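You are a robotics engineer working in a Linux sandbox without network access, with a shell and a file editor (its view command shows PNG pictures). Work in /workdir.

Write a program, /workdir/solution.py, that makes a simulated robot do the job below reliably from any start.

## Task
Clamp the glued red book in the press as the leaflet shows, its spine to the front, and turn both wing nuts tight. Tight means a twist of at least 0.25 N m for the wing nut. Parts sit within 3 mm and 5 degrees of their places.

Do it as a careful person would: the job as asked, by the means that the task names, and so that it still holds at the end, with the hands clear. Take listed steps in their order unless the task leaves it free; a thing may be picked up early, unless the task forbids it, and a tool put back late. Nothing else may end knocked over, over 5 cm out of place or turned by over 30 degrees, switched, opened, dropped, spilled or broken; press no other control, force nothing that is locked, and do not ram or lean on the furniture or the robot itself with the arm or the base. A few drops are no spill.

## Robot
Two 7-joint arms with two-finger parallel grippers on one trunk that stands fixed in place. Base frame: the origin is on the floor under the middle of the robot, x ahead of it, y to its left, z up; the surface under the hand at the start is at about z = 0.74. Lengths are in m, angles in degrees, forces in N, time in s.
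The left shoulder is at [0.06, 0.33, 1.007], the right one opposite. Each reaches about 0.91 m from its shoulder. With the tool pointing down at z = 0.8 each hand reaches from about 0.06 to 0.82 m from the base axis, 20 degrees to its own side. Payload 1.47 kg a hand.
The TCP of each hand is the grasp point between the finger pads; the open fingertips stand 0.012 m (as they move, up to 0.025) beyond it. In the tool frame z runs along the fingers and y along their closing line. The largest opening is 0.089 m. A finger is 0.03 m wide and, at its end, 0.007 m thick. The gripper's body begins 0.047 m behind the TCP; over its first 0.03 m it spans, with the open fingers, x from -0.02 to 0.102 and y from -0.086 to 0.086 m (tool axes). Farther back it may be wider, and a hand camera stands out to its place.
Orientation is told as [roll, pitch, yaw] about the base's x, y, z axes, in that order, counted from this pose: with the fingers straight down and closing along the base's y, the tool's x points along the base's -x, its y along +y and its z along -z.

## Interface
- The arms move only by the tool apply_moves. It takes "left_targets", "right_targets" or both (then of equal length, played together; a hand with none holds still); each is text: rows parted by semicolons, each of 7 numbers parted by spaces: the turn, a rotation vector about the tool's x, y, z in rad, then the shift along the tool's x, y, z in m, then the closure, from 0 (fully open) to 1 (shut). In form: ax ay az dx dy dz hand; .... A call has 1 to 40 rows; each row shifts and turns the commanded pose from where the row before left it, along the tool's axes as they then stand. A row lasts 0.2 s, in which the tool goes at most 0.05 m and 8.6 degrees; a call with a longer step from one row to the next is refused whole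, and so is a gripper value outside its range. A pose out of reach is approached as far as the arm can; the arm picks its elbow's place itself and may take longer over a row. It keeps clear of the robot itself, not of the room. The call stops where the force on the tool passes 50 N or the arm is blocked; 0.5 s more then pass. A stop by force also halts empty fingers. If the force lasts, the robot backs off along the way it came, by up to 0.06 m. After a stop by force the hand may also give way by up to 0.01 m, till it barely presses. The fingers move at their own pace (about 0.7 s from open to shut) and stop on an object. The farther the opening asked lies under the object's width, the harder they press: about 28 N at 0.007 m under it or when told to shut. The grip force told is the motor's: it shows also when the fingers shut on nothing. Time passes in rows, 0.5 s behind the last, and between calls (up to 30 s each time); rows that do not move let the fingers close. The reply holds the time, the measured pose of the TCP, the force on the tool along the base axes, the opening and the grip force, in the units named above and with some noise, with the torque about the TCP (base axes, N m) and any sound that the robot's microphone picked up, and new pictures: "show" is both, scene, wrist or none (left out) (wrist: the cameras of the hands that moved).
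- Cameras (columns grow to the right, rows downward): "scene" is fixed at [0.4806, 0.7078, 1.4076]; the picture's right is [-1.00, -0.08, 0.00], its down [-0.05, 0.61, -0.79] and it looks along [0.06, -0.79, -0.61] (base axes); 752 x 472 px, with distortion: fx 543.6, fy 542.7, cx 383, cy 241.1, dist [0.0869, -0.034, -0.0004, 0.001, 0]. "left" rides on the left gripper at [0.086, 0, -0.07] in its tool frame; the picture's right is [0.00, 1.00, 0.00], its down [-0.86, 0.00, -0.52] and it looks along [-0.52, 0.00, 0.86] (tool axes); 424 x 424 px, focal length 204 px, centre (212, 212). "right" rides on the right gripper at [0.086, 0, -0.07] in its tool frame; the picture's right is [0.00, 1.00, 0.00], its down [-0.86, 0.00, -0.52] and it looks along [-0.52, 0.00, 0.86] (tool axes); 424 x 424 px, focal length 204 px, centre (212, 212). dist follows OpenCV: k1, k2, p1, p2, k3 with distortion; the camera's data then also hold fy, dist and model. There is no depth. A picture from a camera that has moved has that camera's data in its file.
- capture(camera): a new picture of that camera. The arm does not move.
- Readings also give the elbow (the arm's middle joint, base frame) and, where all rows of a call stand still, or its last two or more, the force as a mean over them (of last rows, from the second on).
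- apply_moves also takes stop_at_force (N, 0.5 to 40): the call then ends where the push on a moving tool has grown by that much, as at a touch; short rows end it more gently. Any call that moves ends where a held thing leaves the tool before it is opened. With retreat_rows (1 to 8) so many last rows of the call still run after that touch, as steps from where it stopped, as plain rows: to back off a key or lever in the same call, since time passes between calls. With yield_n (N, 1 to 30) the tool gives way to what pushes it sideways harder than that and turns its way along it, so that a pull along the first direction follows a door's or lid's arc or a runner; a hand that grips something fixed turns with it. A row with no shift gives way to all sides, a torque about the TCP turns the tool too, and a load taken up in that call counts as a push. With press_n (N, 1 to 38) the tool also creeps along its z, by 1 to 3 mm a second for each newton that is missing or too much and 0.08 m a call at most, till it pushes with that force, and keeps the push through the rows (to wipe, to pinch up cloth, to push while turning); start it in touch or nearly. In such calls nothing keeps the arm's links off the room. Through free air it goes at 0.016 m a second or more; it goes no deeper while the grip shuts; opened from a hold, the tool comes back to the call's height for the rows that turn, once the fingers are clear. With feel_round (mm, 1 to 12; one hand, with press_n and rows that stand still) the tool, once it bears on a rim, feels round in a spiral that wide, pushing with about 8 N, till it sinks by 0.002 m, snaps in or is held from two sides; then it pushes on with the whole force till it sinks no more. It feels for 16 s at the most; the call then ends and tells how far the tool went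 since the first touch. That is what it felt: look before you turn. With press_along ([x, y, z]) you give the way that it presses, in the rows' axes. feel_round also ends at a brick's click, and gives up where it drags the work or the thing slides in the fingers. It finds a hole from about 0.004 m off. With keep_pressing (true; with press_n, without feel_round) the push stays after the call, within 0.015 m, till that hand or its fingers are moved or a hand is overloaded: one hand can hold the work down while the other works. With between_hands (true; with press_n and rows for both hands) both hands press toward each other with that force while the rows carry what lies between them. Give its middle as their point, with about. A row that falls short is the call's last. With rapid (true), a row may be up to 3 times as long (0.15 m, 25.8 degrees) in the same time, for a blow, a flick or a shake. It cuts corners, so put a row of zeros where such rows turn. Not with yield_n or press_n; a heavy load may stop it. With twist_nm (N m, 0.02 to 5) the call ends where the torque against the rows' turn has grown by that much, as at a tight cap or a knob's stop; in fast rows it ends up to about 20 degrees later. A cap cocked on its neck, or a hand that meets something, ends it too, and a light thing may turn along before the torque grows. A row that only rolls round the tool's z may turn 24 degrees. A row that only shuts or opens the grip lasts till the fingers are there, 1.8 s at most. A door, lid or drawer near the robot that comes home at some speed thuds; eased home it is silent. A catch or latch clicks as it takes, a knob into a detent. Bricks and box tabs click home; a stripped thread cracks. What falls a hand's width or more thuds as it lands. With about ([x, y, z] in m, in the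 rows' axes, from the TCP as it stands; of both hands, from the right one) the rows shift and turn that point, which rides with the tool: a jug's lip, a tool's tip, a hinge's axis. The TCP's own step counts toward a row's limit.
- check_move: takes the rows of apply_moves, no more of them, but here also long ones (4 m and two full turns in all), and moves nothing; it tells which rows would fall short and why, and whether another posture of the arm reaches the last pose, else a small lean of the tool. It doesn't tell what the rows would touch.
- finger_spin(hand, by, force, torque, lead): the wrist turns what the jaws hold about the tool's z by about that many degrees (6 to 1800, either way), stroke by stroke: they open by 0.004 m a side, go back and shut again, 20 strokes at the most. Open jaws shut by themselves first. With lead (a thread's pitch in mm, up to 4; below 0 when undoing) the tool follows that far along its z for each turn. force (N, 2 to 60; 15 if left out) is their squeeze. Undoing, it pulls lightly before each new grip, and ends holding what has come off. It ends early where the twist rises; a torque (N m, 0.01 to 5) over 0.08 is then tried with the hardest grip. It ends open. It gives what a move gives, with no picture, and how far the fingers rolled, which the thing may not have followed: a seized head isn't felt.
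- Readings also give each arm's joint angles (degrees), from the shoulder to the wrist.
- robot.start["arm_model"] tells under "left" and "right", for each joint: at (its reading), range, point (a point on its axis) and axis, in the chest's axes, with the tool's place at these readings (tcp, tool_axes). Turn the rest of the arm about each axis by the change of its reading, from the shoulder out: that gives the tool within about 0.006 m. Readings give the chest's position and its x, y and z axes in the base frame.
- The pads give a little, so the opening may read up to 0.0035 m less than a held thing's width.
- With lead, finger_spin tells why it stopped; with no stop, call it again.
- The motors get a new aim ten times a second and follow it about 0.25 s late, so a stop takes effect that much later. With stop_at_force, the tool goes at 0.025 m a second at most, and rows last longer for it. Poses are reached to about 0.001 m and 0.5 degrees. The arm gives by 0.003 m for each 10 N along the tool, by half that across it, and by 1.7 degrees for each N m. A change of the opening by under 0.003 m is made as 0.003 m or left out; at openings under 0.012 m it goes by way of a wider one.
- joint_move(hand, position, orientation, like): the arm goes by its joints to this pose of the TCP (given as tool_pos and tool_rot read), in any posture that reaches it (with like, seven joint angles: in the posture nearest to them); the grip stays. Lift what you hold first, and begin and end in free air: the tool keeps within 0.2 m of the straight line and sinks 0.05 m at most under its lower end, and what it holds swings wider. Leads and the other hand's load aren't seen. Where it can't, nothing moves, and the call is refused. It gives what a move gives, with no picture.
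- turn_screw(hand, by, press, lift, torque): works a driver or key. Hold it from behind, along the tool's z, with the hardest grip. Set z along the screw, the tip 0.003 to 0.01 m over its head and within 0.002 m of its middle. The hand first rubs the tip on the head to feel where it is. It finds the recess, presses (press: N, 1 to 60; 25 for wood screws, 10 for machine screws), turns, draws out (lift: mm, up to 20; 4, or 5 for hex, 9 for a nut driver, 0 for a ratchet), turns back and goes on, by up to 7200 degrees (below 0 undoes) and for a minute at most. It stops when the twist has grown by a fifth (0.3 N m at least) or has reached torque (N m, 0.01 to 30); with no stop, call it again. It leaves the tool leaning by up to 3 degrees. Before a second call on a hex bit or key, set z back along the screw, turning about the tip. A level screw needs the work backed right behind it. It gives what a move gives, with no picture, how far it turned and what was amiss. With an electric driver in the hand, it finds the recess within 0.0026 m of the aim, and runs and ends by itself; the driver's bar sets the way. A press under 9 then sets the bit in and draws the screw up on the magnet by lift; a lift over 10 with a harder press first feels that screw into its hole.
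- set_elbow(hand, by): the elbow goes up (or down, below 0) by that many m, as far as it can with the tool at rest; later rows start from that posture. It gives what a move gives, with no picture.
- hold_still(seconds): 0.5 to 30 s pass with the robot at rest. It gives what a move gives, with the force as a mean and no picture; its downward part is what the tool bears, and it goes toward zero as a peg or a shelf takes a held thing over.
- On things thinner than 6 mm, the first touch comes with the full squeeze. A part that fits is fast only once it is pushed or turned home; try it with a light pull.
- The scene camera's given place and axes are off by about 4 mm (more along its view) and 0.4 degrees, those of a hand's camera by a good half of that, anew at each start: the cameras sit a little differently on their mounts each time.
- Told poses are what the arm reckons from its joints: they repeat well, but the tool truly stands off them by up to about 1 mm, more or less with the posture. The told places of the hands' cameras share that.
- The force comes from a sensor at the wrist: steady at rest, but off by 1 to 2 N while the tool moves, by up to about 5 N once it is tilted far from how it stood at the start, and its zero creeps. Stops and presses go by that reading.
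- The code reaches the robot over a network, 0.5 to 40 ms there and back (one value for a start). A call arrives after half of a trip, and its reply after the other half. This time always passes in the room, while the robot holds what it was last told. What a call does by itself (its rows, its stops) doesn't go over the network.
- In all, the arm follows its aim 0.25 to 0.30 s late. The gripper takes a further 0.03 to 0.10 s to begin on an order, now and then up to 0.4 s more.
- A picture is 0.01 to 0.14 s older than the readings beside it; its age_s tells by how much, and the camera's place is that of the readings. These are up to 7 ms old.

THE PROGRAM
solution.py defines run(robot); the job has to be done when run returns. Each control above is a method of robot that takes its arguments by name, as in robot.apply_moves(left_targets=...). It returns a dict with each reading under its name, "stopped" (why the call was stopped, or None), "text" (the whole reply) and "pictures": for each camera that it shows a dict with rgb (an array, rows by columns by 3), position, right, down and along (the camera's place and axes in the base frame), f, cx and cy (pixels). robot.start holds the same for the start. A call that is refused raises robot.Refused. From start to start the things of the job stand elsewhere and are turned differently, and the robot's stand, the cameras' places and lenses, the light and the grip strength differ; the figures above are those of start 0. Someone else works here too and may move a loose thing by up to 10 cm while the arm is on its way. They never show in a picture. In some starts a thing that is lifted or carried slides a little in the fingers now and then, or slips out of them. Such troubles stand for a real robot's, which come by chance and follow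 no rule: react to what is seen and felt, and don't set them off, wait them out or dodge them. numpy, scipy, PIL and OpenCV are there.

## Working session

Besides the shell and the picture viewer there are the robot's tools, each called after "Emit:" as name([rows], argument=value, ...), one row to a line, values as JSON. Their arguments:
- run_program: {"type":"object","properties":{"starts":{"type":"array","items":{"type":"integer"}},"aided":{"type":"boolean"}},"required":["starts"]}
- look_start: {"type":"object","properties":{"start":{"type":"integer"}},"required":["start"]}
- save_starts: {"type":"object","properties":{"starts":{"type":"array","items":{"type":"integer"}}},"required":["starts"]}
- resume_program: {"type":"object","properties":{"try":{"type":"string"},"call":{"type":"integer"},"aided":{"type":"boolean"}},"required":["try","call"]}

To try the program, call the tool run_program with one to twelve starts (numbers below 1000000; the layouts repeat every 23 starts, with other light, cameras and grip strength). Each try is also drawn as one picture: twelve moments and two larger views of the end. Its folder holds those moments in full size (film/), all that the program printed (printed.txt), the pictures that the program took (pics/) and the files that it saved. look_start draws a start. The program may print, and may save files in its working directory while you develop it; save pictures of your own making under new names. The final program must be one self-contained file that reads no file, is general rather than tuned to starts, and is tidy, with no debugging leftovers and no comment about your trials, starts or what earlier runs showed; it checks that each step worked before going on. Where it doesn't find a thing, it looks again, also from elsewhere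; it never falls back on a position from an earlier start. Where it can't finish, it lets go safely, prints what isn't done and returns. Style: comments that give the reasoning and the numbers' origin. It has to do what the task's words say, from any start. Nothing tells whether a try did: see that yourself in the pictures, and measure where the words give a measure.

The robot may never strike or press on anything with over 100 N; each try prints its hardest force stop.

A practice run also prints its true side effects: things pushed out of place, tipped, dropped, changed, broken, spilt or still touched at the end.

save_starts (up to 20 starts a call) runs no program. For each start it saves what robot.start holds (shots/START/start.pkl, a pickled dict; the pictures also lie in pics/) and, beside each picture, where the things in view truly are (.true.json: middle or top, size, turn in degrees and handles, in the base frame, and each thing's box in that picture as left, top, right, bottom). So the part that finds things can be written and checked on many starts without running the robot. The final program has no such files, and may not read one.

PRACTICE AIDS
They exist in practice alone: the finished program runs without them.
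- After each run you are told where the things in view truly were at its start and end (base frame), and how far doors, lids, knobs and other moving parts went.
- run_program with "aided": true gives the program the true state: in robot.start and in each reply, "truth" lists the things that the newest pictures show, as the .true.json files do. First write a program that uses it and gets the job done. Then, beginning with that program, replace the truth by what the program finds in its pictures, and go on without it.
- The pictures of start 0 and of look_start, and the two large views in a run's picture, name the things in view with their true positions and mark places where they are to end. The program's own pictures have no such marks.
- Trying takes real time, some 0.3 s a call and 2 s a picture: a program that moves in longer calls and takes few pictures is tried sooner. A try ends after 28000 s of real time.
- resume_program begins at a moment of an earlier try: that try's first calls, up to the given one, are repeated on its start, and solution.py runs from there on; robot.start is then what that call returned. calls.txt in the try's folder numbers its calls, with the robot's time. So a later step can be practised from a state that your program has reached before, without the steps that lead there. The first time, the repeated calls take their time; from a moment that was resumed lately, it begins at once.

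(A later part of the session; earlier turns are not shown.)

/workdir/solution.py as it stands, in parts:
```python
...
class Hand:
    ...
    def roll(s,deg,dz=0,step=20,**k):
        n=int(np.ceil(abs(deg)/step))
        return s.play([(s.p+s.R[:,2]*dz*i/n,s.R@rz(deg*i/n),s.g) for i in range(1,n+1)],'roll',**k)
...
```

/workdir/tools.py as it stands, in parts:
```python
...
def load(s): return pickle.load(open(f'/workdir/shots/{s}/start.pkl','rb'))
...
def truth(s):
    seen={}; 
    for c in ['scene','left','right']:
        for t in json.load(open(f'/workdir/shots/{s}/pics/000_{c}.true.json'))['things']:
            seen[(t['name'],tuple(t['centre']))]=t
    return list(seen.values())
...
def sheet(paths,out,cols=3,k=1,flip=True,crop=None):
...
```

View /workdir/v/a.png

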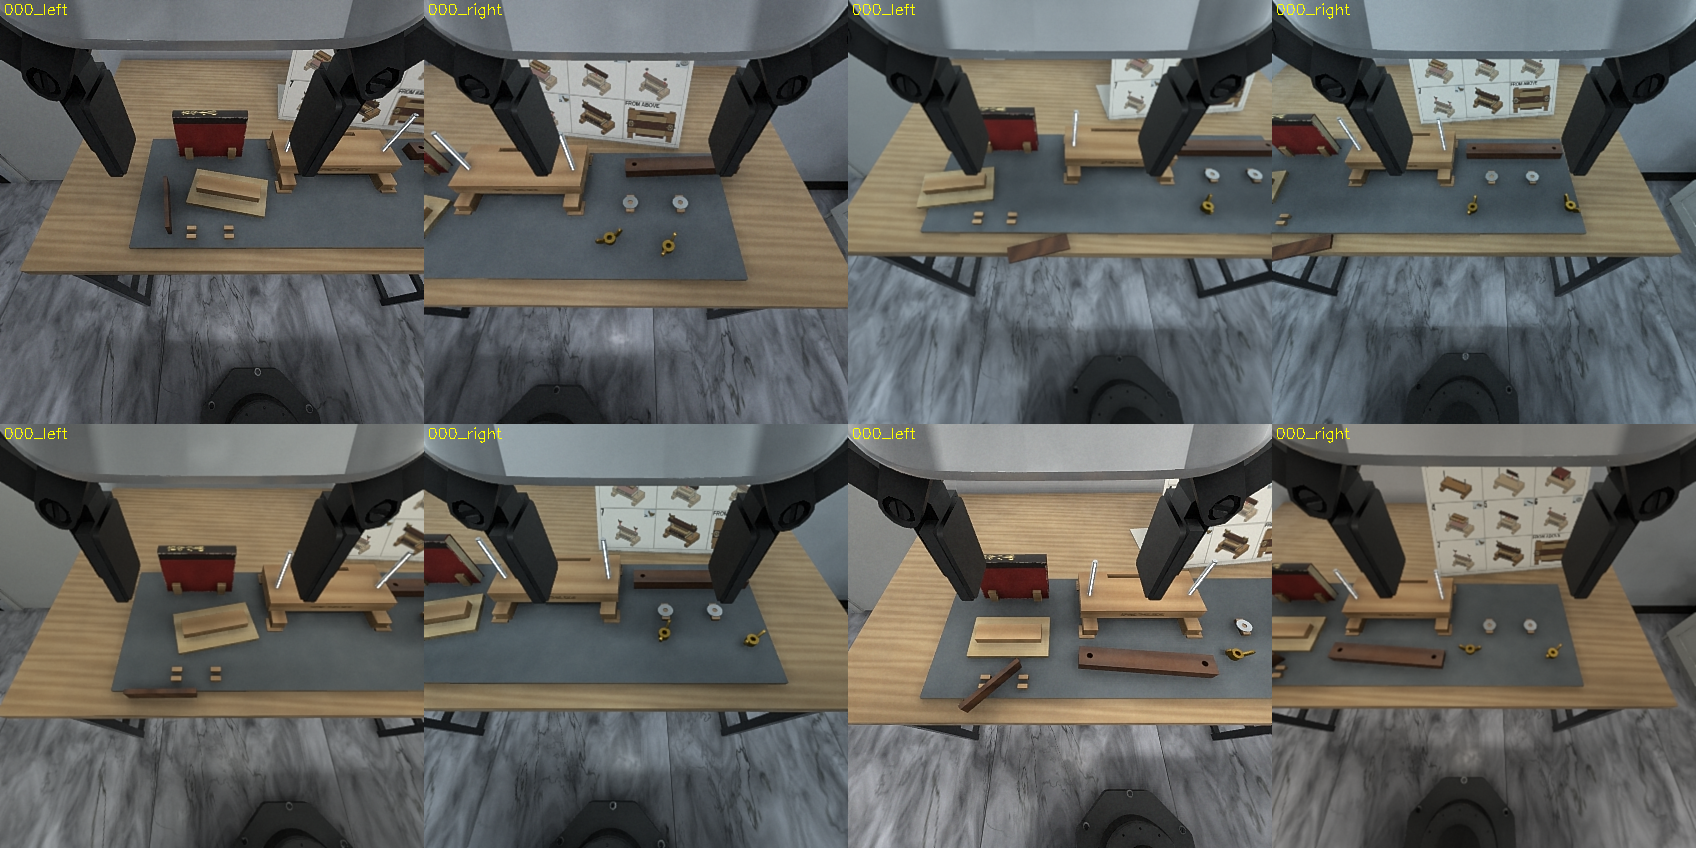

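View /workdir/v/b.png

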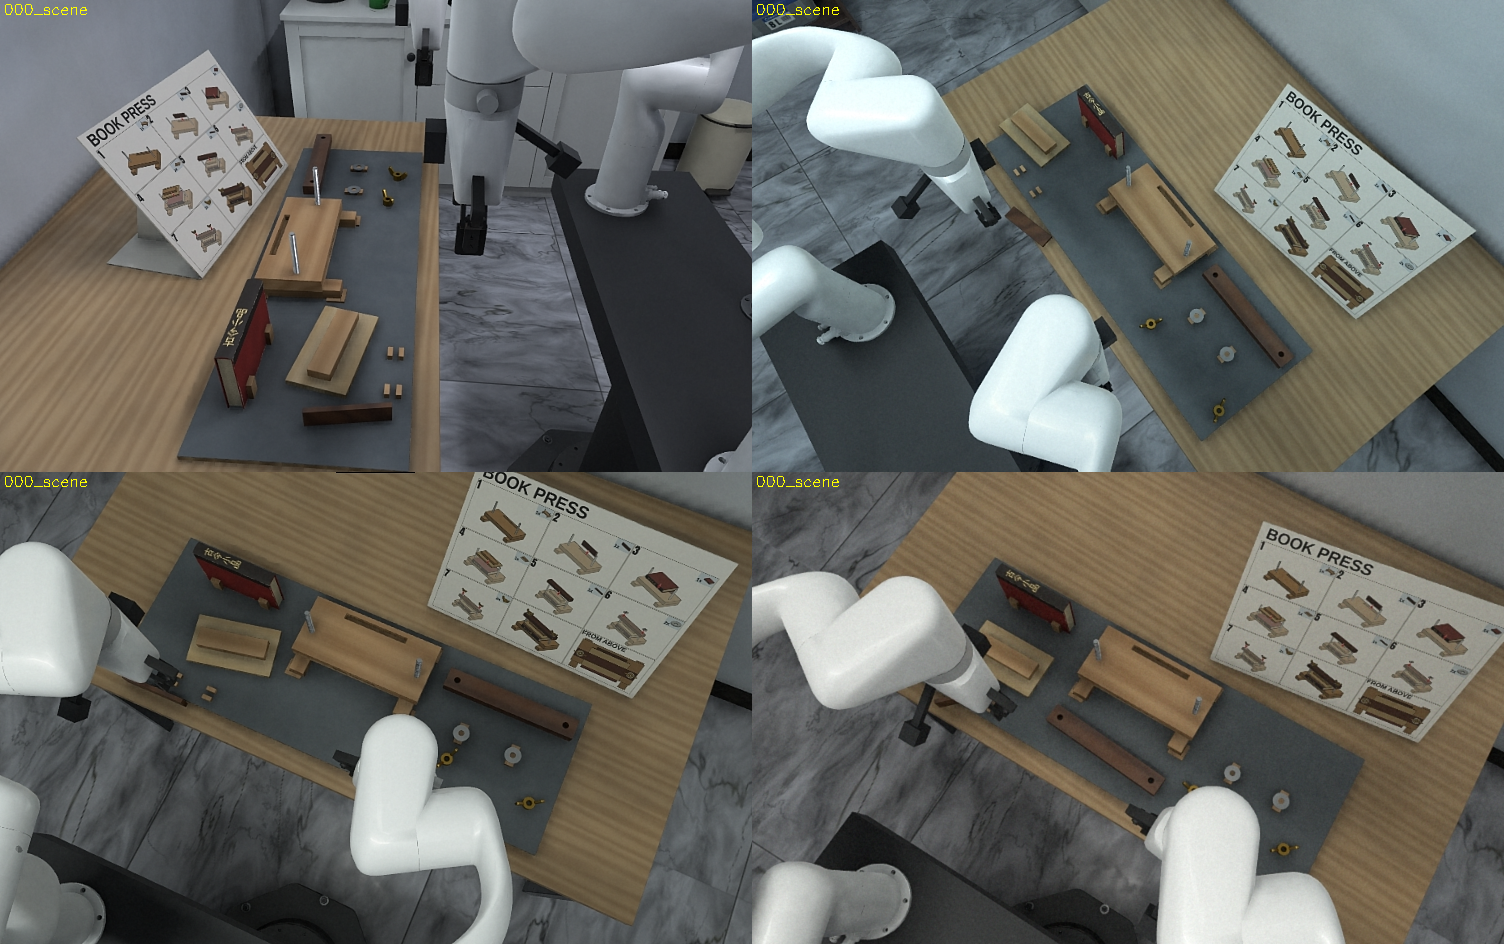

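```bash
cd /workdir && python3 -c "
from tools import *
for s in range(23):
    T=truth(s);b=[t for t in T if t['name']=='book press bed'][0]['centre'];S=load(s)
    out=f'{s:2d} {b[0]:.3f} {b[1]:+.3f} {b[2]:.3f}'
    for n in ['fence strip','pressing board','cross bar','wing nut']:
        for t in T:
            if t['name']==n: out+=f' |{n[0]} '+' '.join(f'{v:4.0f}' for v in (np.array(t['centre'])-[b[0],b[1],.749])*1e3)[:14 if n[0]=='f' else 9]+f' {t[\"yaw\"]:4.0f}'
    print(out)
print([ (np.round(load(s)['left_tool_pos'],2).tolist(),np.round(load(s)['right_tool_pos'],2).tolist(),round(load(s)['left_tool_rot'][2])) for s in range(0,23,2)])
print([t for t in truth(0) if 'nut' in t['name']][0]); print([t for t in truth(0) if 'glued' in t['name']][0]); print([t for t in truth(0) if 'leaflet' in t['name']][0])
print(load(0)['pictures']['left'].keys())
"; ls runs/013_start1/pics | head -40; ls runs/011_start1/pics | grep png | tr '\n' ' '
```

```text
 0 0.685 -0.085 0.814 |f -119  355   16 -171 |p  -82  232 -102 |c   41 -332   93 |w -135 -184  118 |w -150 -289  -32
 1 0.635 +0.015 0.814 |f -177  270   16  -90 |p  -56  324 -107 |c   30 -280  -90 |w -157 -220  116 |w -153 -377 -107
 2 0.685 -0.035 0.814 |f -192  219   16  -69 |p  -80  270  -90 |c   36 -301   81 |w -136 -315  -23 |w -144 -401  123
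245_right.json
245_right.png
253_right.json
253_right.png
255_right.json
255_right.png
258_right.json
258_right.png
264_right.json
264_right.png
266_right.json
266_right.png
269_right.json
269_right.png
273_right.json
273_right.png
281_right.json
281_right.png
284_right.json
284_right.png
291_right.json
291_right.png
293_right.json
293_right.png
297_right.json
297_right.png
000_left.png 000_right.png 000_scene.png 015_left.png 017_left.png 022_left.png 032_left.png 038_left.png 041_left.png 042_scene.png 046_left.png 047_scene.png 052_left.png 055_left.png 059_left.png 071_left.png 076_left.png 092_right.png 095_right.png 100_right.png 103_right.png 106_right.png Traceback (most recent call last):
  File "<string>", line 4, in <module>
    T=truth(s);b=[t for t in T if t['name']=='book press bed'][0]['centre'];S=load(s)
                 ~~~~~~~~~~~~~~~~~~~~~~~~~~~~~~~~~~~~~~~~~~~~~^^^
IndexError: list index out of range
```

```bash
cd /workdir && python3 -c "
from tools import *
for s in range(23):
    T=truth(s);b=[t for t in T if t['name']=='press kit board'][0]['centre'];b=[b[0]+.055,b[1],b[2]]
    out=f'{s:2d} {b[0]:.3f} {b[1]:+.3f} {b[2]:.3f}'
    for n in ['fence strip','pressing board','cross bar','wing nut']:
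        for t in T:
            if t['name']==n: out+=f' |{n[0]} '+' '.join(f'{v:4.0f}' for v in (np.array(t['centre'])-[b[0],b[1],.749])*1e3)[:14 if n[0]=='f' else 9]+f' {t[\"yaw\"]:4.0f}'
    print(out)
print([ (np.round(load(s)['left_tool_pos'],2).tolist(),np.round(load(s)['right_tool_pos'],2).tolist(),round(load(s)['left_tool_rot'][2])) for s in range(0,23,3)])
print([t for t in truth(0) if 'nut' in t['name']][0]); print([t for t in truth(0) if 'glued' in t['name']][0]); print([t for t in truth(0) if 'leaflet' in t['name']][0])
print(load(0)['pictures']['left'].keys())
sheet(sorted(glob.glob('runs/013_start1/pics/*right.png'))[-12:],'v/a.png',cols=4)
"
```

```text
 0 0.685 -0.085 0.759 |f -119  355   16 -171 |p  -82  232 -102 |c   41 -332   93 |w -135 -184  118 |w -150 -289  -32
 1 0.635 +0.015 0.759 |f -177  270   16  -90 |p  -56  324 -107 |c   30 -280  -90 |w -157 -220  116 |w -153 -377 -107
 2 0.685 -0.035 0.759 |f -192  219   16  -69 |p  -80  270  -90 |c   36 -301   81 |w -136 -315  -23 |w -144 -401  123
 3 0.685 +0.115 0.759 |f -177  270   16  -90 |p  -71  299 -103 |c   30 -280  -90 |w -121 -286 -125 |w -138 -415 -153
 4 0.685 -0.085 0.759 |f -177  270   16  -90 |p  -75  309  -96 |c   30 -280  -90 |w -135 -250  171 |w -140 -320  -90
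 5 0.685 +0.115 0.759 |f -237  177   -5  -75 |p  -95  368   98 |c   30 -280  -90 |w -147 -176  162 |w -142 -395 -154
 6 0.685 -0.085 0.759 |f -150  225   16   92 |p  -80  270  -90 |c   30 -280  -90 |w -140 -220  -90 |w -150 -410  122Traceback (most recent call last):
  File "<string>", line 4, in <module>
    T=truth(s);b=[t for t in T if t['name']=='press kit board'][0]['centre'];b=[b[0]+.055,b[1],b[2]]
                 ~~~~~~~~~~~~~~~~~~~~~~~~~~~~~~~~~~~~~~~~~~~~~~^^^
IndexError: list index out of range
```

View /workdir/v/a.png

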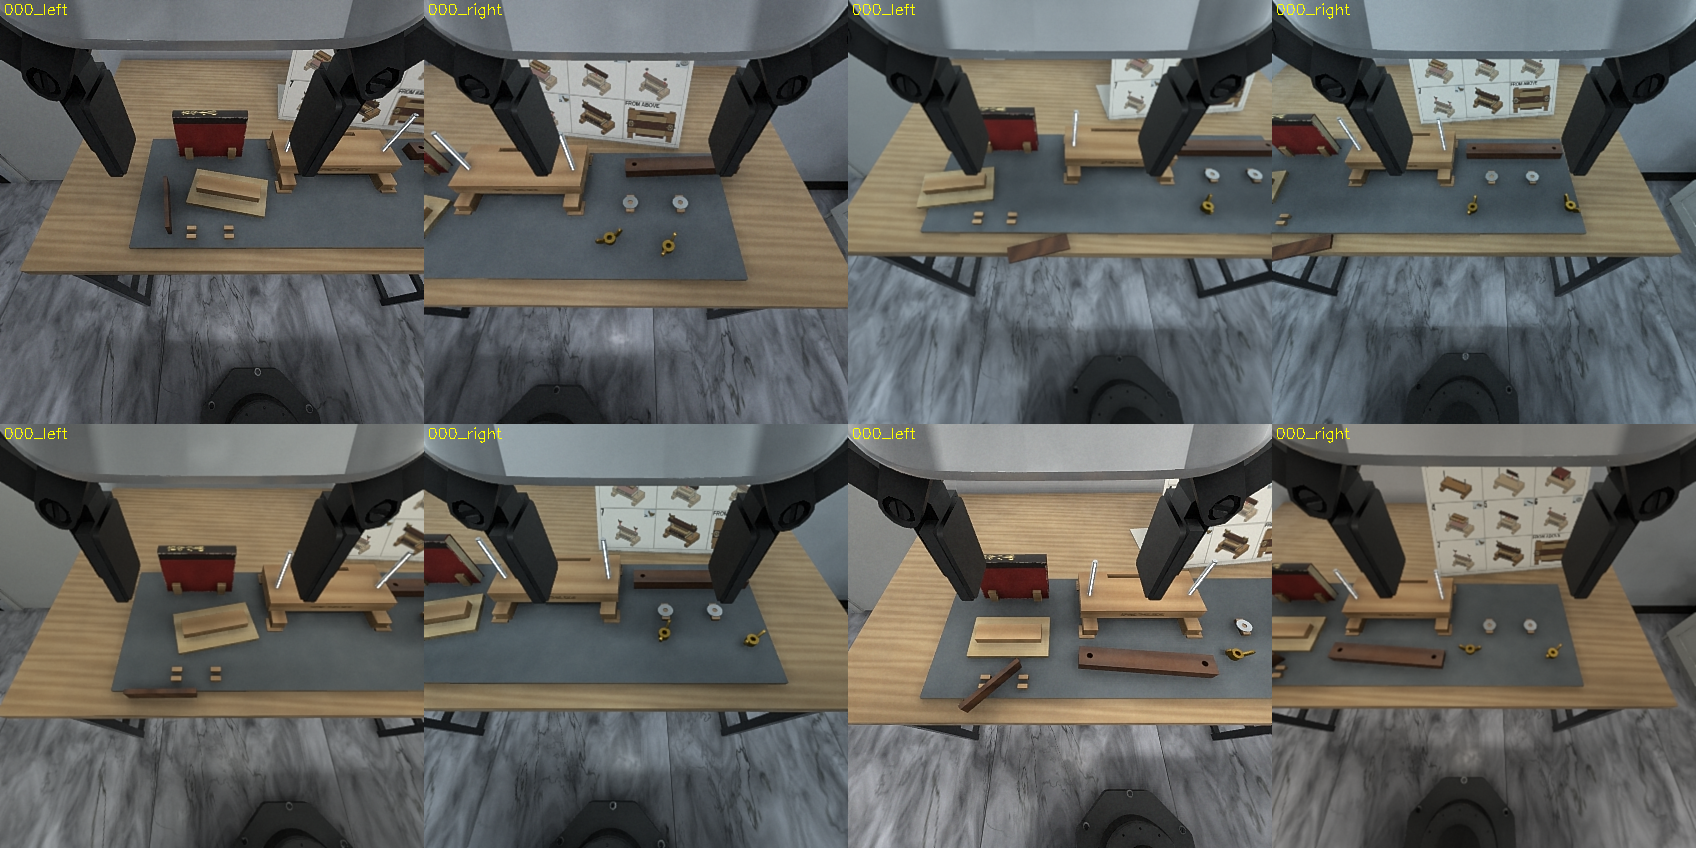

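```bash
cd /workdir && cat >> tools.py <<'E'
def bedxy(s):
    T=truth(s%23)
    for n,d in (('book press bed',(0,0)),('press kit board',(.055,0)),('glued book',(-.04,-.27))):
        for t in T:
            if t['name']==n: return np.array([t['centre'][0]+d[0],t['centre'][1]+d[1],.749])
E
python3 -c "
from tools import *
for s in range(7,23):
    T=truth(s);b=bedxy(s)
    out=f'{s:2d} {b[0]:.3f} {b[1]:+.3f}'
    for n in ['fence strip','pressing board','cross bar','wing nut']:
        for t in T:
            if t['name']==n: out+=f' |{n[0]} '+' '.join(f'{v:4.0f}' for v in (np.array(t['centre'])-b)*1e3)[:14 if n[0]=='f' else 9]+f' {t[\"yaw\"]:4.0f}'
    print(out)
print([ (np.round(load(s)['left_tool_pos'],2).tolist(),np.round(load(s)['right_tool_pos'],2).tolist(),round(load(s)['left_tool_rot'][2])) for s in range(0,23,3)])
print([t for t in truth(0) if 'nut' in t['name']][0]); print([t for t in truth(0) if 'glued' in t['name']][0]); print([t for t in truth(0) if 'leaflet' in t['name']][0])
print(load(0)['pictures']['left'].keys())
sheet(sorted(glob.glob('runs/013_start1/pics/*right.png'))[-12:],'v/a.png',cols=4)
"
```

```text
 7 0.735 +0.115 |f -177  270   16  -90 |p  -70  280 -179 |c   30 -280  -90 |w -156 -248  -68 |w -176 -396  -27
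 8 0.635 +0.115 |f -135  215   16 -179 |p  -73  298   11 |c   32 -334   73 |w -121 -227  151 |w -137 -411   18
 9 0.685 -0.035 |f -199  182   16  -44 |p  -98  340  -67 |c   53 -308   88 |w -130 -285   26 |w -125 -366  159
10 0.635 -0.035 |f -177  270   16  -90 |p  -96  248   87 |c   25 -335  -99 |w -152 -182   83 |w -158 -285   98
11 0.685 +0.065 |f -177  270   16  -90 |p  -80  270  -90 |c    9 -353  -91 |w -140 -220  -90 |w -147 -299  -54
12 0.685 +0.015 |f -177  270   16  -90 |p  -65  325   70 |c   20 -307   78 |w -156 -239 -107 |w -140 -404 -149
13 0.685 +0.015 |f -196  330   16 -116 |p  -80  270  -90 |c   30 -280  -90 |w -141 -181  -67 |w -144 -390  -31
14 0.685 +0.015 |f -190  346   16   66 |p  -66  238 -122 |c   30 -280  -90 |w -135 -285  155 |w -157 -385 -166
15 0.685 +0.065 |f -212  328    7  -90 |p  -74  236  -78 |c   30 -280  -90 |w -112 -214  -25 |w -126 -376  120
16 0.685 -0.035 |f  -54  173   16    4 |p  -76  338   78 |c   30 -280  -90 |w -140 -182 -128 |w -158 -376   -5
17 0.635 +0.115 |f -186  286   16  -46 |p  -80  270  -90 |c -140    7   86 |w -123 -175  -94 |w -132 -362  -51
18 0.735 +0.065 |f -138  181   16   32 |p  -79  363   91 |c   30 -280  -90 |w -140 -220  -90 |w -150 -307 -179
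19 0.685 +0.065 |f -177  270   16  -90 |p  -73  232 -115 |c   30 -280  -90 |w -140 -220  -90 |w -154 -349   -2
20 0.685 +0.065 |f -177  270   16  -90 |p  -80  270  -90 |c   30 -280  -90 |w -108 -168  146 |w -125 -319 -143
21 0.735 +0.015 |f -200  209   16  -86 |p  -79  243   75 |c   30 -280  -90 |w -140 -220  -90 |w -159 -282   32
22 0.685 +0.065 |f -194  334   16 -106 |p  -80  270  -90 |c   18 -364   94 |w -117 -212 -161 |w -121 -342  -21
[([0.43, 0.18, 1.03], [0.49, -0.32, 1.03], 0), ([0.39, 0.25, 1.09], [0.39, -0.07, 1.09], 0), ([0.45, 0.11, 1.03], [0.39, -0.24, 1.09], 0), ([0.43, 0.18, 1.08], [0.42, -0.19, 1.04], 0), ([0.35, 0.18, 1.12], [0.38, -0.11, 1.08], 0), ([0.46, 0.31, 1.03], [0.45, -0.09, 1.01], 0), ([0.4, 0.29, 1.08], [0.39, -0.56, 1.09], 0), ([0.37, 0.14, 1.11], [0.44, -0.15, 1.02], 0)]
{'name': 'wing nut', 'centre': [0.55, -0.269, 0.762], 'size': [0.052, 0.021, 0.025], 'yaw': 118.0, 'tilt': 0, 'foot_top_z': [0.749, 0.774], 'box': [225, 178, 253, 196]}
{'name': 'glued book', 'centre': [0.725, 0.185, 0.803], 'size': [0.024, 0.108, 0.152], 'yaw': 0.0, 'tilt': 90, 'foot_top_z': [0.749, 0.857], 'box': [394, 251, 424, 286]}Traceback (most recent call last):
  File "<string>", line 11, in <module>
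    print([t for t in truth(0) if 'nut' in t['name']][0]); print([t for t in truth(0) if 'glued' in t['name']][0]); print([t for t in truth(0) if 'leaflet' in t['name']][0])
                                                                                                                          ~~~~~~~~~~~~~~~~~~~~~~~~~~~~~~~~~~~~~~~~~~~~~~~^^^
IndexError: list index out of range
```

View /workdir/v/a.png

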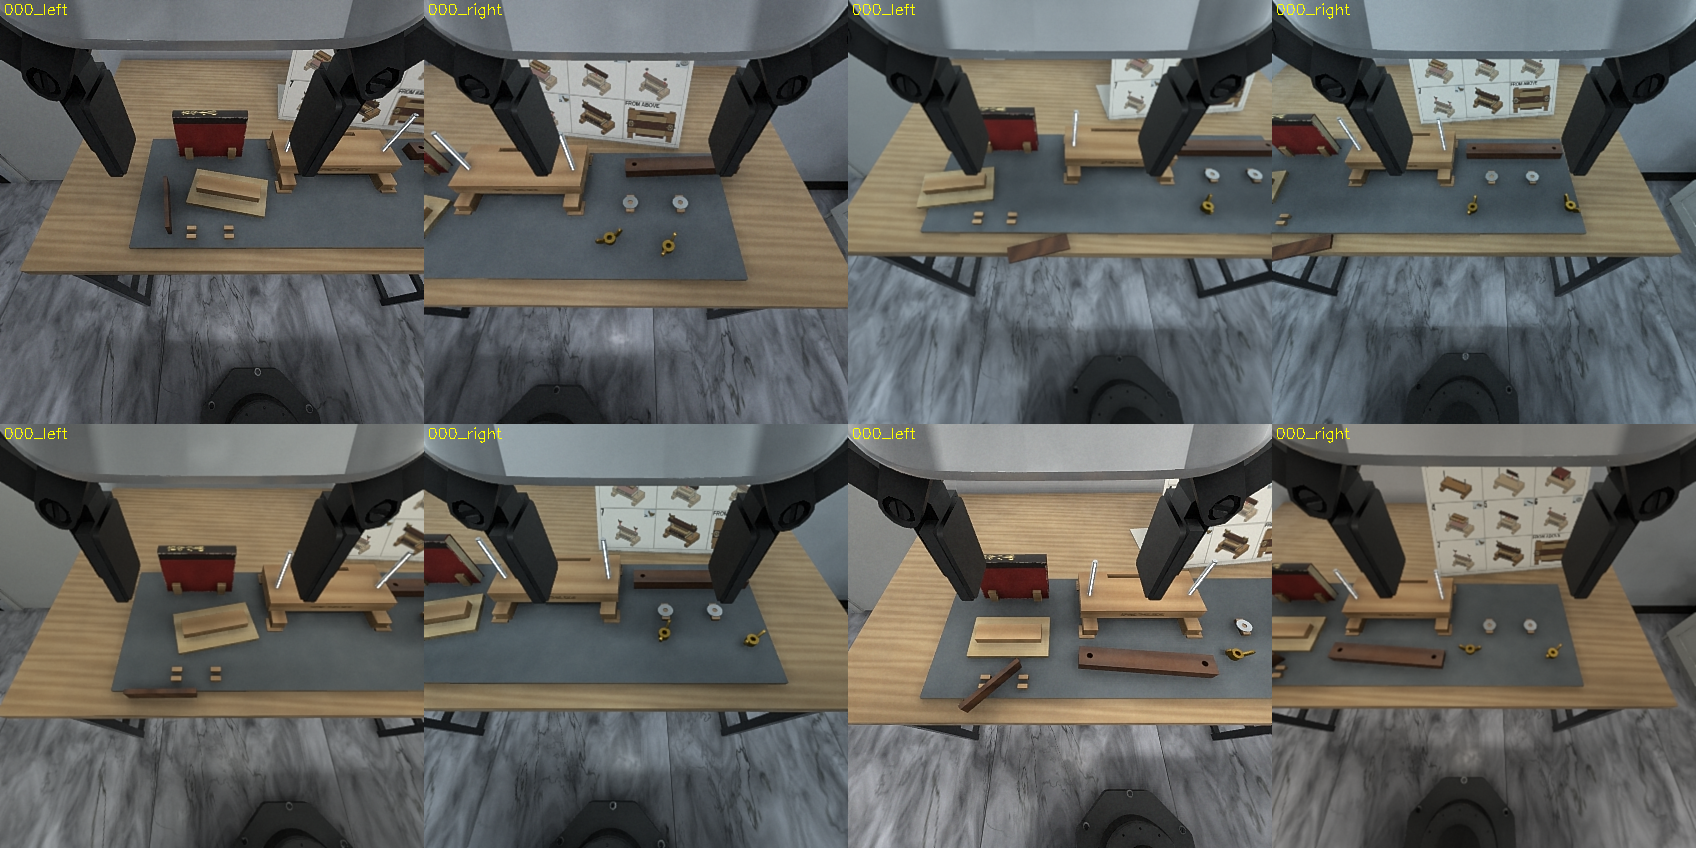

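```bash
cd /workdir && python3 -c "
from tools import *
print(load(0)['pictures']['left'].keys())
sheet(sorted(glob.glob('runs/013_start1/pics/*right.png'))[-12:],'v/a.png',cols=4)
"; grep -ho "leaflet middle[^;]*" -r runs/*/*.txt | sort | uniq -c | head; grep -l leaflet shots/*/pics/*.true.json | head -30 | tr '\n' ' '
```

```text
dict_keys(['position', 'right', 'down', 'along', 'f', 'cx', 'cy', 'age_s', 'rgb'])
```

View /workdir/v/a.png

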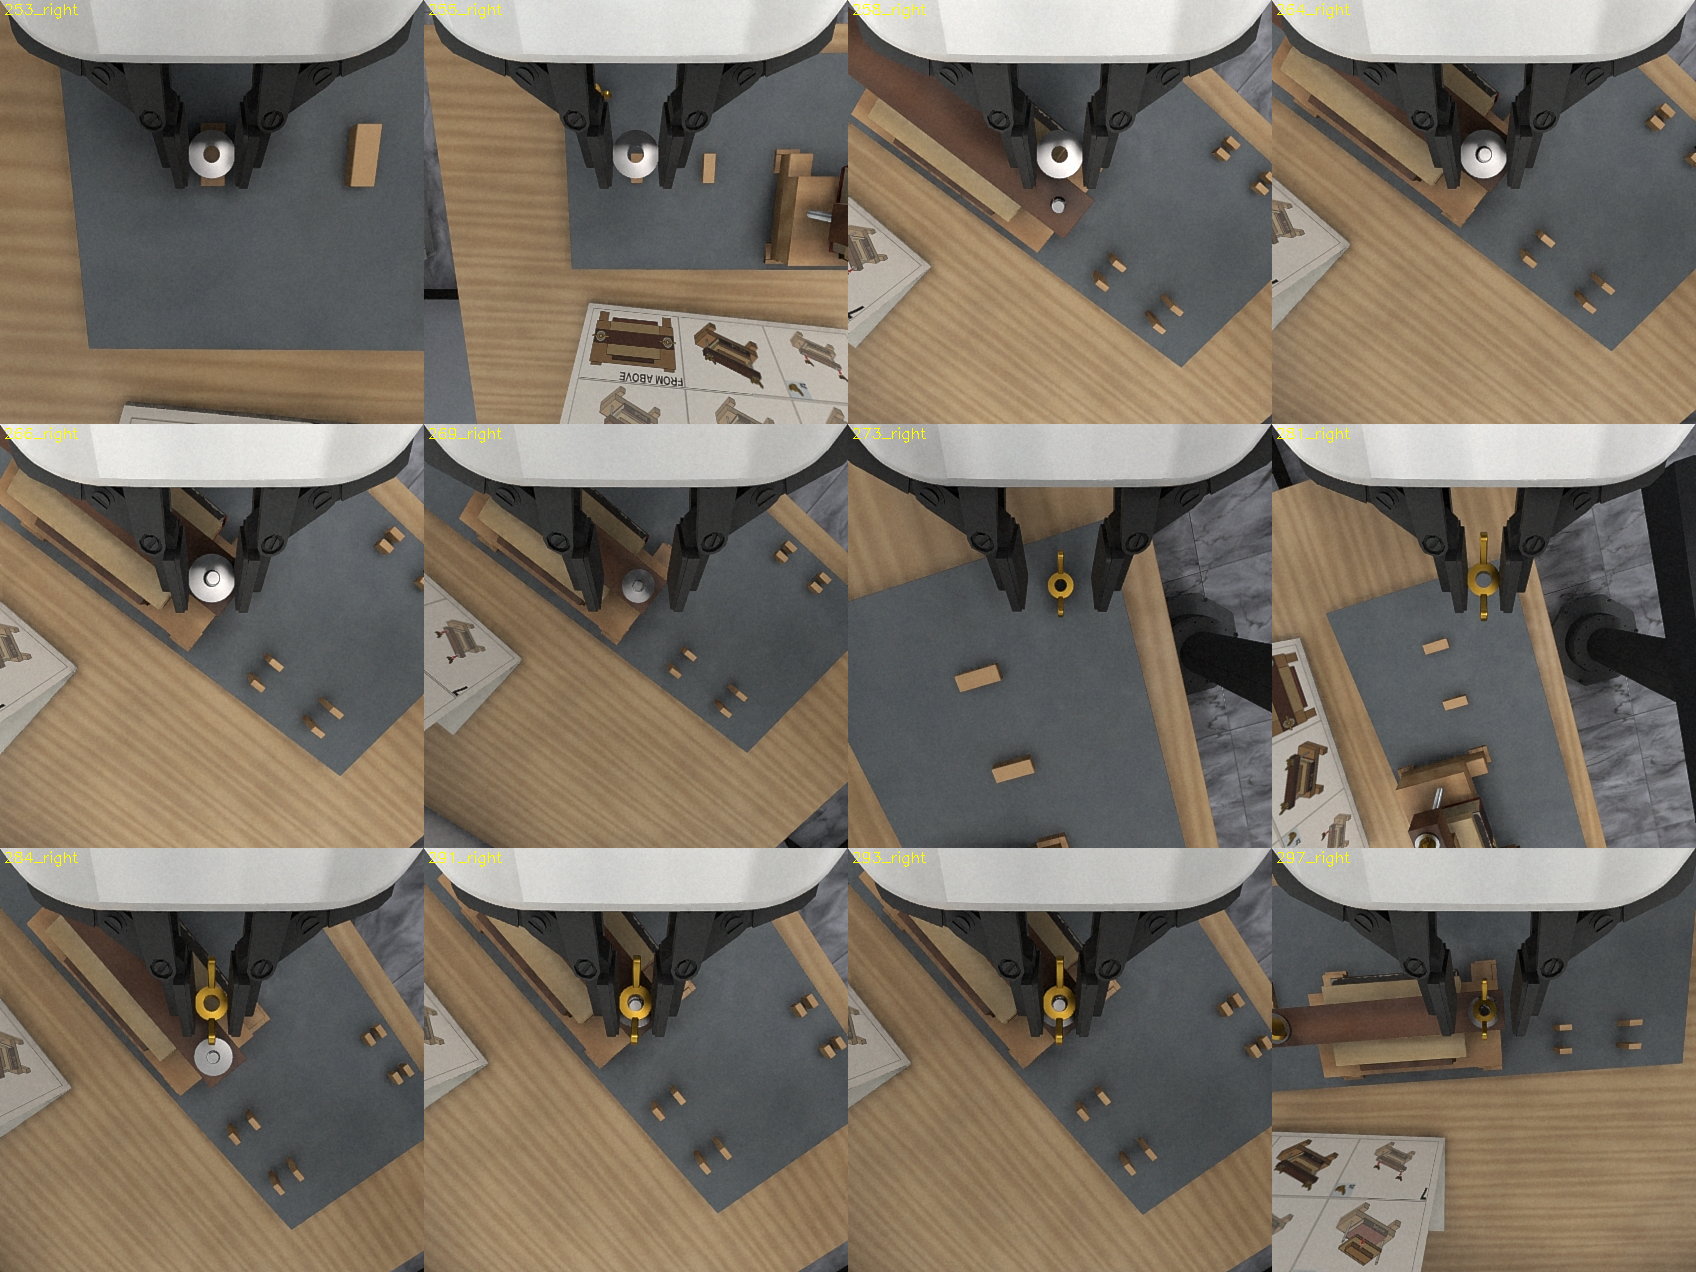

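```bash
mkdir -p /workdir/src && cd /workdir
cat > src/10_geometry.py <<'E'
import itertools

import cv2
import numpy as np
from scipy.spatial.transform import Rotation

X, Y, Z = np.eye(3)


# ---------------------------------------------------------------------------- geometry

def turn(axis, degrees):
    return Rotation.from_rotvec(np.radians(degrees) * unit(axis)).as_matrix()


def unit(v):
    return v / (np.linalg.norm(v, axis=-1, keepdims=True) + 1e-12)


def pose(place=(0, 0, 0), axes=np.eye(3)):
    T = np.eye(4)
    T[:3, :3], T[:3, 3] = axes, place
    return T


def at(T, points):
    return np.asarray(points, float) @ T[:3, :3].T + T[:3, 3]


def inv(T):
    return np.linalg.inv(T)


def shifted(T, by):
    return pose(by) @ T


def turned(T, point, axis, degrees):
    return pose(point, turn(axis, degrees)) @ pose(-np.asarray(point)) @ T


def twist_of(T):
    """Shift and rotation vector of a pose, as six numbers."""
    return np.r_[T[:3, 3], Rotation.from_matrix(T[:3, :3]).as_rotvec(degrees=True)]


def pose_of(twist):
    return pose(twist[:3], Rotation.from_rotvec(twist[3:], degrees=True).as_matrix())


def bearing(v):
    return np.degrees(np.arctan2(v[1], v[0]))


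def wrap(degrees, period=360):
    return (degrees + period / 2) % period - period / 2


class Prism:
    """A convex solid: an outline swept along one axis, of one material."""

    def __init__(self, outline, span, axis=2, stuff=None):
        ring = np.array(outline, float)
        n = len(ring)
        side = unit((np.roll(ring, -1, 0) - ring)[:, ::-1] * [1, -1])
        side *= np.sign(side[0] @ (ring[0] - ring.mean(0)))
        self.corners = np.vstack([np.insert(ring, axis, w, 1) for w in sorted(span)])
        self.normals = np.vstack([np.insert(side, axis, 0, 1), -np.eye(3)[axis], np.eye(3)[axis]])
        self.offsets = (self.corners @ self.normals.T).max(0)
        self.stuff = stuff
        self.edges = [(self.corners[a], self.corners[b], self.normals[f], self.normals[g])
                      for i in range(n) for a, b, f, g in ((i, (i + 1) % n, i, n),
                                                           (n + i, n + (i + 1) % n, i, n + 1),
                                                           (i, n + i, (i - 1) % n, i))]

    def gap(self, points):
        """Distance to the solid, negative inside; it errs on the small side near corners."""
        return (points @ self.normals.T - self.offsets).max(1)

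    def hides(self, points, eye, grow):
        room = self.offsets + grow - points @ self.normals.T
        rate = (eye - points) @ self.normals.T
        t = room / np.where(abs(rate) < 1e-9, 1e-9, rate)
        return np.where(rate < 0, t, 0).max(1) < np.where(rate >= 0, t, 1).min(1)


def rectangle(xs, ys):
    return [(xs[0], ys[0]), (xs[1], ys[0]), (xs[1], ys[1]), (xs[0], ys[1])]


def circle(x, y, radius, n=24):
    a = np.arange(n) * 2 * np.pi / n
    return (x, y) + radius / np.cos(np.pi / n) ** 0.5 * np.c_[np.cos(a), np.sin(a)]


def box(xs, ys, zs, stuff=None):
    return Prism(rectangle(xs, ys), zs, 2, stuff)


class Shape:
    """Solids, and the rims of holes in their top faces, with points spaced along all edges."""

    def __init__(self, solids, rims=(), spacing=4):
        self.solids, self.rims = solids, [np.insert(np.array(r, float), 2, z, 1) for r, z in rims]
        edges = [(*e, s.stuff) for s in solids for e in s.edges]
        edges += [(a, b, Z, Z, None) for rim in self.rims for a, b in zip(rim, np.roll(rim, 1, 0))]
        rows = []
        for a, b, f, g, stuff in edges:
            n = max(1, round(np.linalg.norm(b - a) / spacing))
            crease = f @ g < 0.7 or f is g
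            rows += [(a + (b - a) * (i + 0.5) / n, unit(b - a), f, g, crease, stuff) for i in range(n)]
        (self.points, self.tangents, self.face_a, self.face_b,
         self.crease, self.stuff) = map(np.array, zip(*rows))
        self.corners = np.vstack([s.corners for s in solids])
        self.middle = (self.corners.min(0) + self.corners.max(0)) / 2
        self.radius = np.linalg.norm(self.corners - self.middle, axis=1).max()

    def gap(self, points):
        return np.min([s.gap(points) for s in self.solids], axis=0)


class Thing:
    def __init__(self, name, shape, T=None):
        self.name, self.shape, self.T = name, shape, T

    @property
    def place(self):
        return self.T[:3, 3]

    def hides(self, points, eye, grow):
        back = inv(self.T)
        points, eye = at(back, points), at(back, eye)
        return np.any([s.hides(points, eye, grow) for s in self.shape.solids], axis=0)

    def gap(self, other):
        """Clearance between two things: the edges of each against the solids of the other."""
        apart = np.linalg.norm(at(self.T, self.shape.middle) - at(other.T, other.shape.middle))
        apart -= self.shape.radius + other.shape.radius
        if apart > 15:
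            return apart
        return min(a.shape.gap(at(inv(a.T) @ b.T, np.vstack([b.shape.corners, b.shape.points]))).min()
                   for a, b in ((self, other), (other, self)))
E
cat > src/20_kit.py <<'E'


# ---------------------------------------------------------------------------- the kit and the hand

SIDES = (1, -1)
MAT_THICK = 9
BED_TOP = 46
ROD_Y, ROD_TOP = 105, 129
SLOT_X, SLOT_FLOOR = 52.6, 34

MAT = Shape([box((-205, 95), (-420, 420), (-MAT_THICK, 0), 'mat')], spacing=12)
HOLDERS = Shape([box((-177 + a * 5, -177 + a * 12), (270 + b * 26, 270 + b * 44), (0, 10), 'beech')
                 for a in SIDES for b in SIDES] +
                [box((40 + a * 13, 40 + a * 21), (270 + b * 41, 270 + b * 59), (0, 30), 'beech')
                 for a in SIDES for b in SIDES] +
                [box((-77, -37), (y - 7.7, y + 7.7), (0, 8), 'beech') for y in (-220, -320)])
BED = Shape([box((-45.4, 67.8), (-125, 125), (22, BED_TOP), 'beech')] +
            [box((-75, 75), (s * 91, s * 119), (0, 22), 'beech') for s in SIDES] +
            [Prism(circle(0, s * ROD_Y, 5, 12), (BED_TOP, ROD_TOP), stuff='steel') for s in SIDES],
            [(rectangle((46.9, 58.5), (-61.7, 61.7)), BED_TOP)])
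FENCE = Shape([box((-4, 4), (-60, 60), (0, 32), 'walnut')])
BOOK = Shape([box((-12, 12), (-76, 76), (0, 105.3), 'book')])
BOARD = Shape([box((-47, 47), (-80, 80), (0, 10), 'ply'), box((-17.75, 17.75), (-65, 65), (10, 26), 'beech')])
BAR = Shape([box((-19, 19), (-125, 125), (0, 22), 'walnut')], [(circle(0, s * ROD_Y, 5.35), 22) for s in SIDES])
WASHER = Shape([Prism(circle(0, 0, 15, 36), (0, 2), stuff='steel')], [(circle(0, 0, 5.2), 2)])
NUT = Shape([Prism(circle(0, 0, 10.5), (0, 13), stuff='brass')] +
            [Prism([(s * 8, 3), (s * 26, 12), (s * 26, 25), (s * 16, 25), (s * 8, 13)], (-2, 2), 1, 'brass')
             for s in SIDES], [(circle(0, 0, 5), 13)], spacing=2.5)

FULL_OPEN = 88.8


def tip_beyond(width):
    """How far the fingertips stand beyond the TCP: they swing on 55 mm links."""
    return np.sqrt(55 ** 2 - (width / 2 - 9.3) ** 2) - 30


def hand_shape(width, made={}):
    """The gripper at an opening, in its tool frame."""
    if width not in made:
        y, z = width / 2, tip_beyond(width)
        knuckle = np.interp(width, (0, 24, FULL_OPEN), (52, 63, 87)), np.interp(width, (0, 24, FULL_OPEN), (-38, -45, -68))
        solids = [box((-36, 36), (-51, 51), (-155, -48)), box((-57, -36), (-17, 17), (-119, -82)),
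                  box((-48, 48), (-48, 48), (-290, -155))]
        for s in SIDES:
            finger = [(y, z), (y + 7, z), (y + 13, z - 14), (y + 13, z - 45), (y, z - 45)]
            link = [(y + 5, z - 45), (y + 13, z - 30), (y + 27, z - 38), knuckle, (knuckle[0], knuckle[1] - 14), (20, -90)]
            solids += [Prism(np.array(finger) * (s, 1), (-15, 15), 0), Prism(np.array(link) * (s, 1), (-14, 14), 0)]
        made[width] = Shape(solids, spacing=6)
    return made[width]
E
cat > build.sh <<'E'
#!/bin/bash
cd /workdir
cat src/[0-9]*.py > solution.py
for f in "$@"; do cat $f >> solution.py; done
E
chmod +x build.sh; ./build.sh
python3 - <<'E'
from tools import *
import glob
print(len(glob.glob('runs/005_start1/pics/*.png')))
sheet(sorted(glob.glob('runs/005_start1/pics/*.png'))[3:],'v/a.png',cols=6,k=.66)
print(pickle.load(open('m1.pkl','rb')))
E
```

```text
29
({'zt': np.float64(46.43461719679699), 'zb': np.float64(22.0607683764254), 'x0': np.float64(-45.34825838996181), 'x1': np.float64(67.77317092481692), 's0': np.float64(46.87650675153674), 's1': np.float64(58.46679529994662), 'sl': np.float64(61.73096758582704), 'f0': np.float64(91.03850516373699), 'f1': np.float64(119.08475603101589), 'rx': np.float64(1.0152427560588813), 'ry': np.float64(104.7528409674814), 'rr': np.float64(4.03072033048306), 'hy': np.float64(105.0862546865201), 'hr': np.float64(5.3272528800633285), 'wx': np.float64(-0.22887188364101202), 'wz': np.float64(10.660960450460447), 'wr': np.float64(15.17221013413237), 'wi': np.float64(5.20362105088257), 'sx': np.float64(19.850999196520984), 'sy': np.float64(7.699614140696861), 'px': np.float64(0.05300159230130838), 'py': np.float64(0.1447111206744072), 'pa': np.float64(-107.00971049604247), 'pt': np.float64(9.980053152265526), 'bl': np.float64(64.79596822979302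), 'bw': np.float64(17.58696568680466), 'g0': np.float64(4.806775124744285), 'g1': np.float64(12.299003660283274), 'g2': np.float64(26.33517713601652), 'g3': np.float64(43.83579561111049), 'gz': np.float64(9.834929071293239), 'kz': np.float64(105.3536499605543), 'k0': np.float64(13.2435687330955), 'k1': np.float64(20.706696924917598), 'k2': np.float64(41.14026566675608), 'k3': np.float64(58.88968299258099), 'k4': np.float64(30.096072516177127), 'nx': np.float64(-0.3601874175509726), 'ny': np.float64(-0.03353068659157381), 'nh': np.float64(13.006292898202085), 'nr': np.float64(10.48438310329746), 'ni': np.float64(4.997206201711708)}, {'left': array([ 1.5769, -0.3672, -3.1345,  0.1076, -0.1372,  0.0405]), 'right': array([-0.5382, -1.1271, -6.1084,  0.0411, -0.0497, -0.0686])})
```

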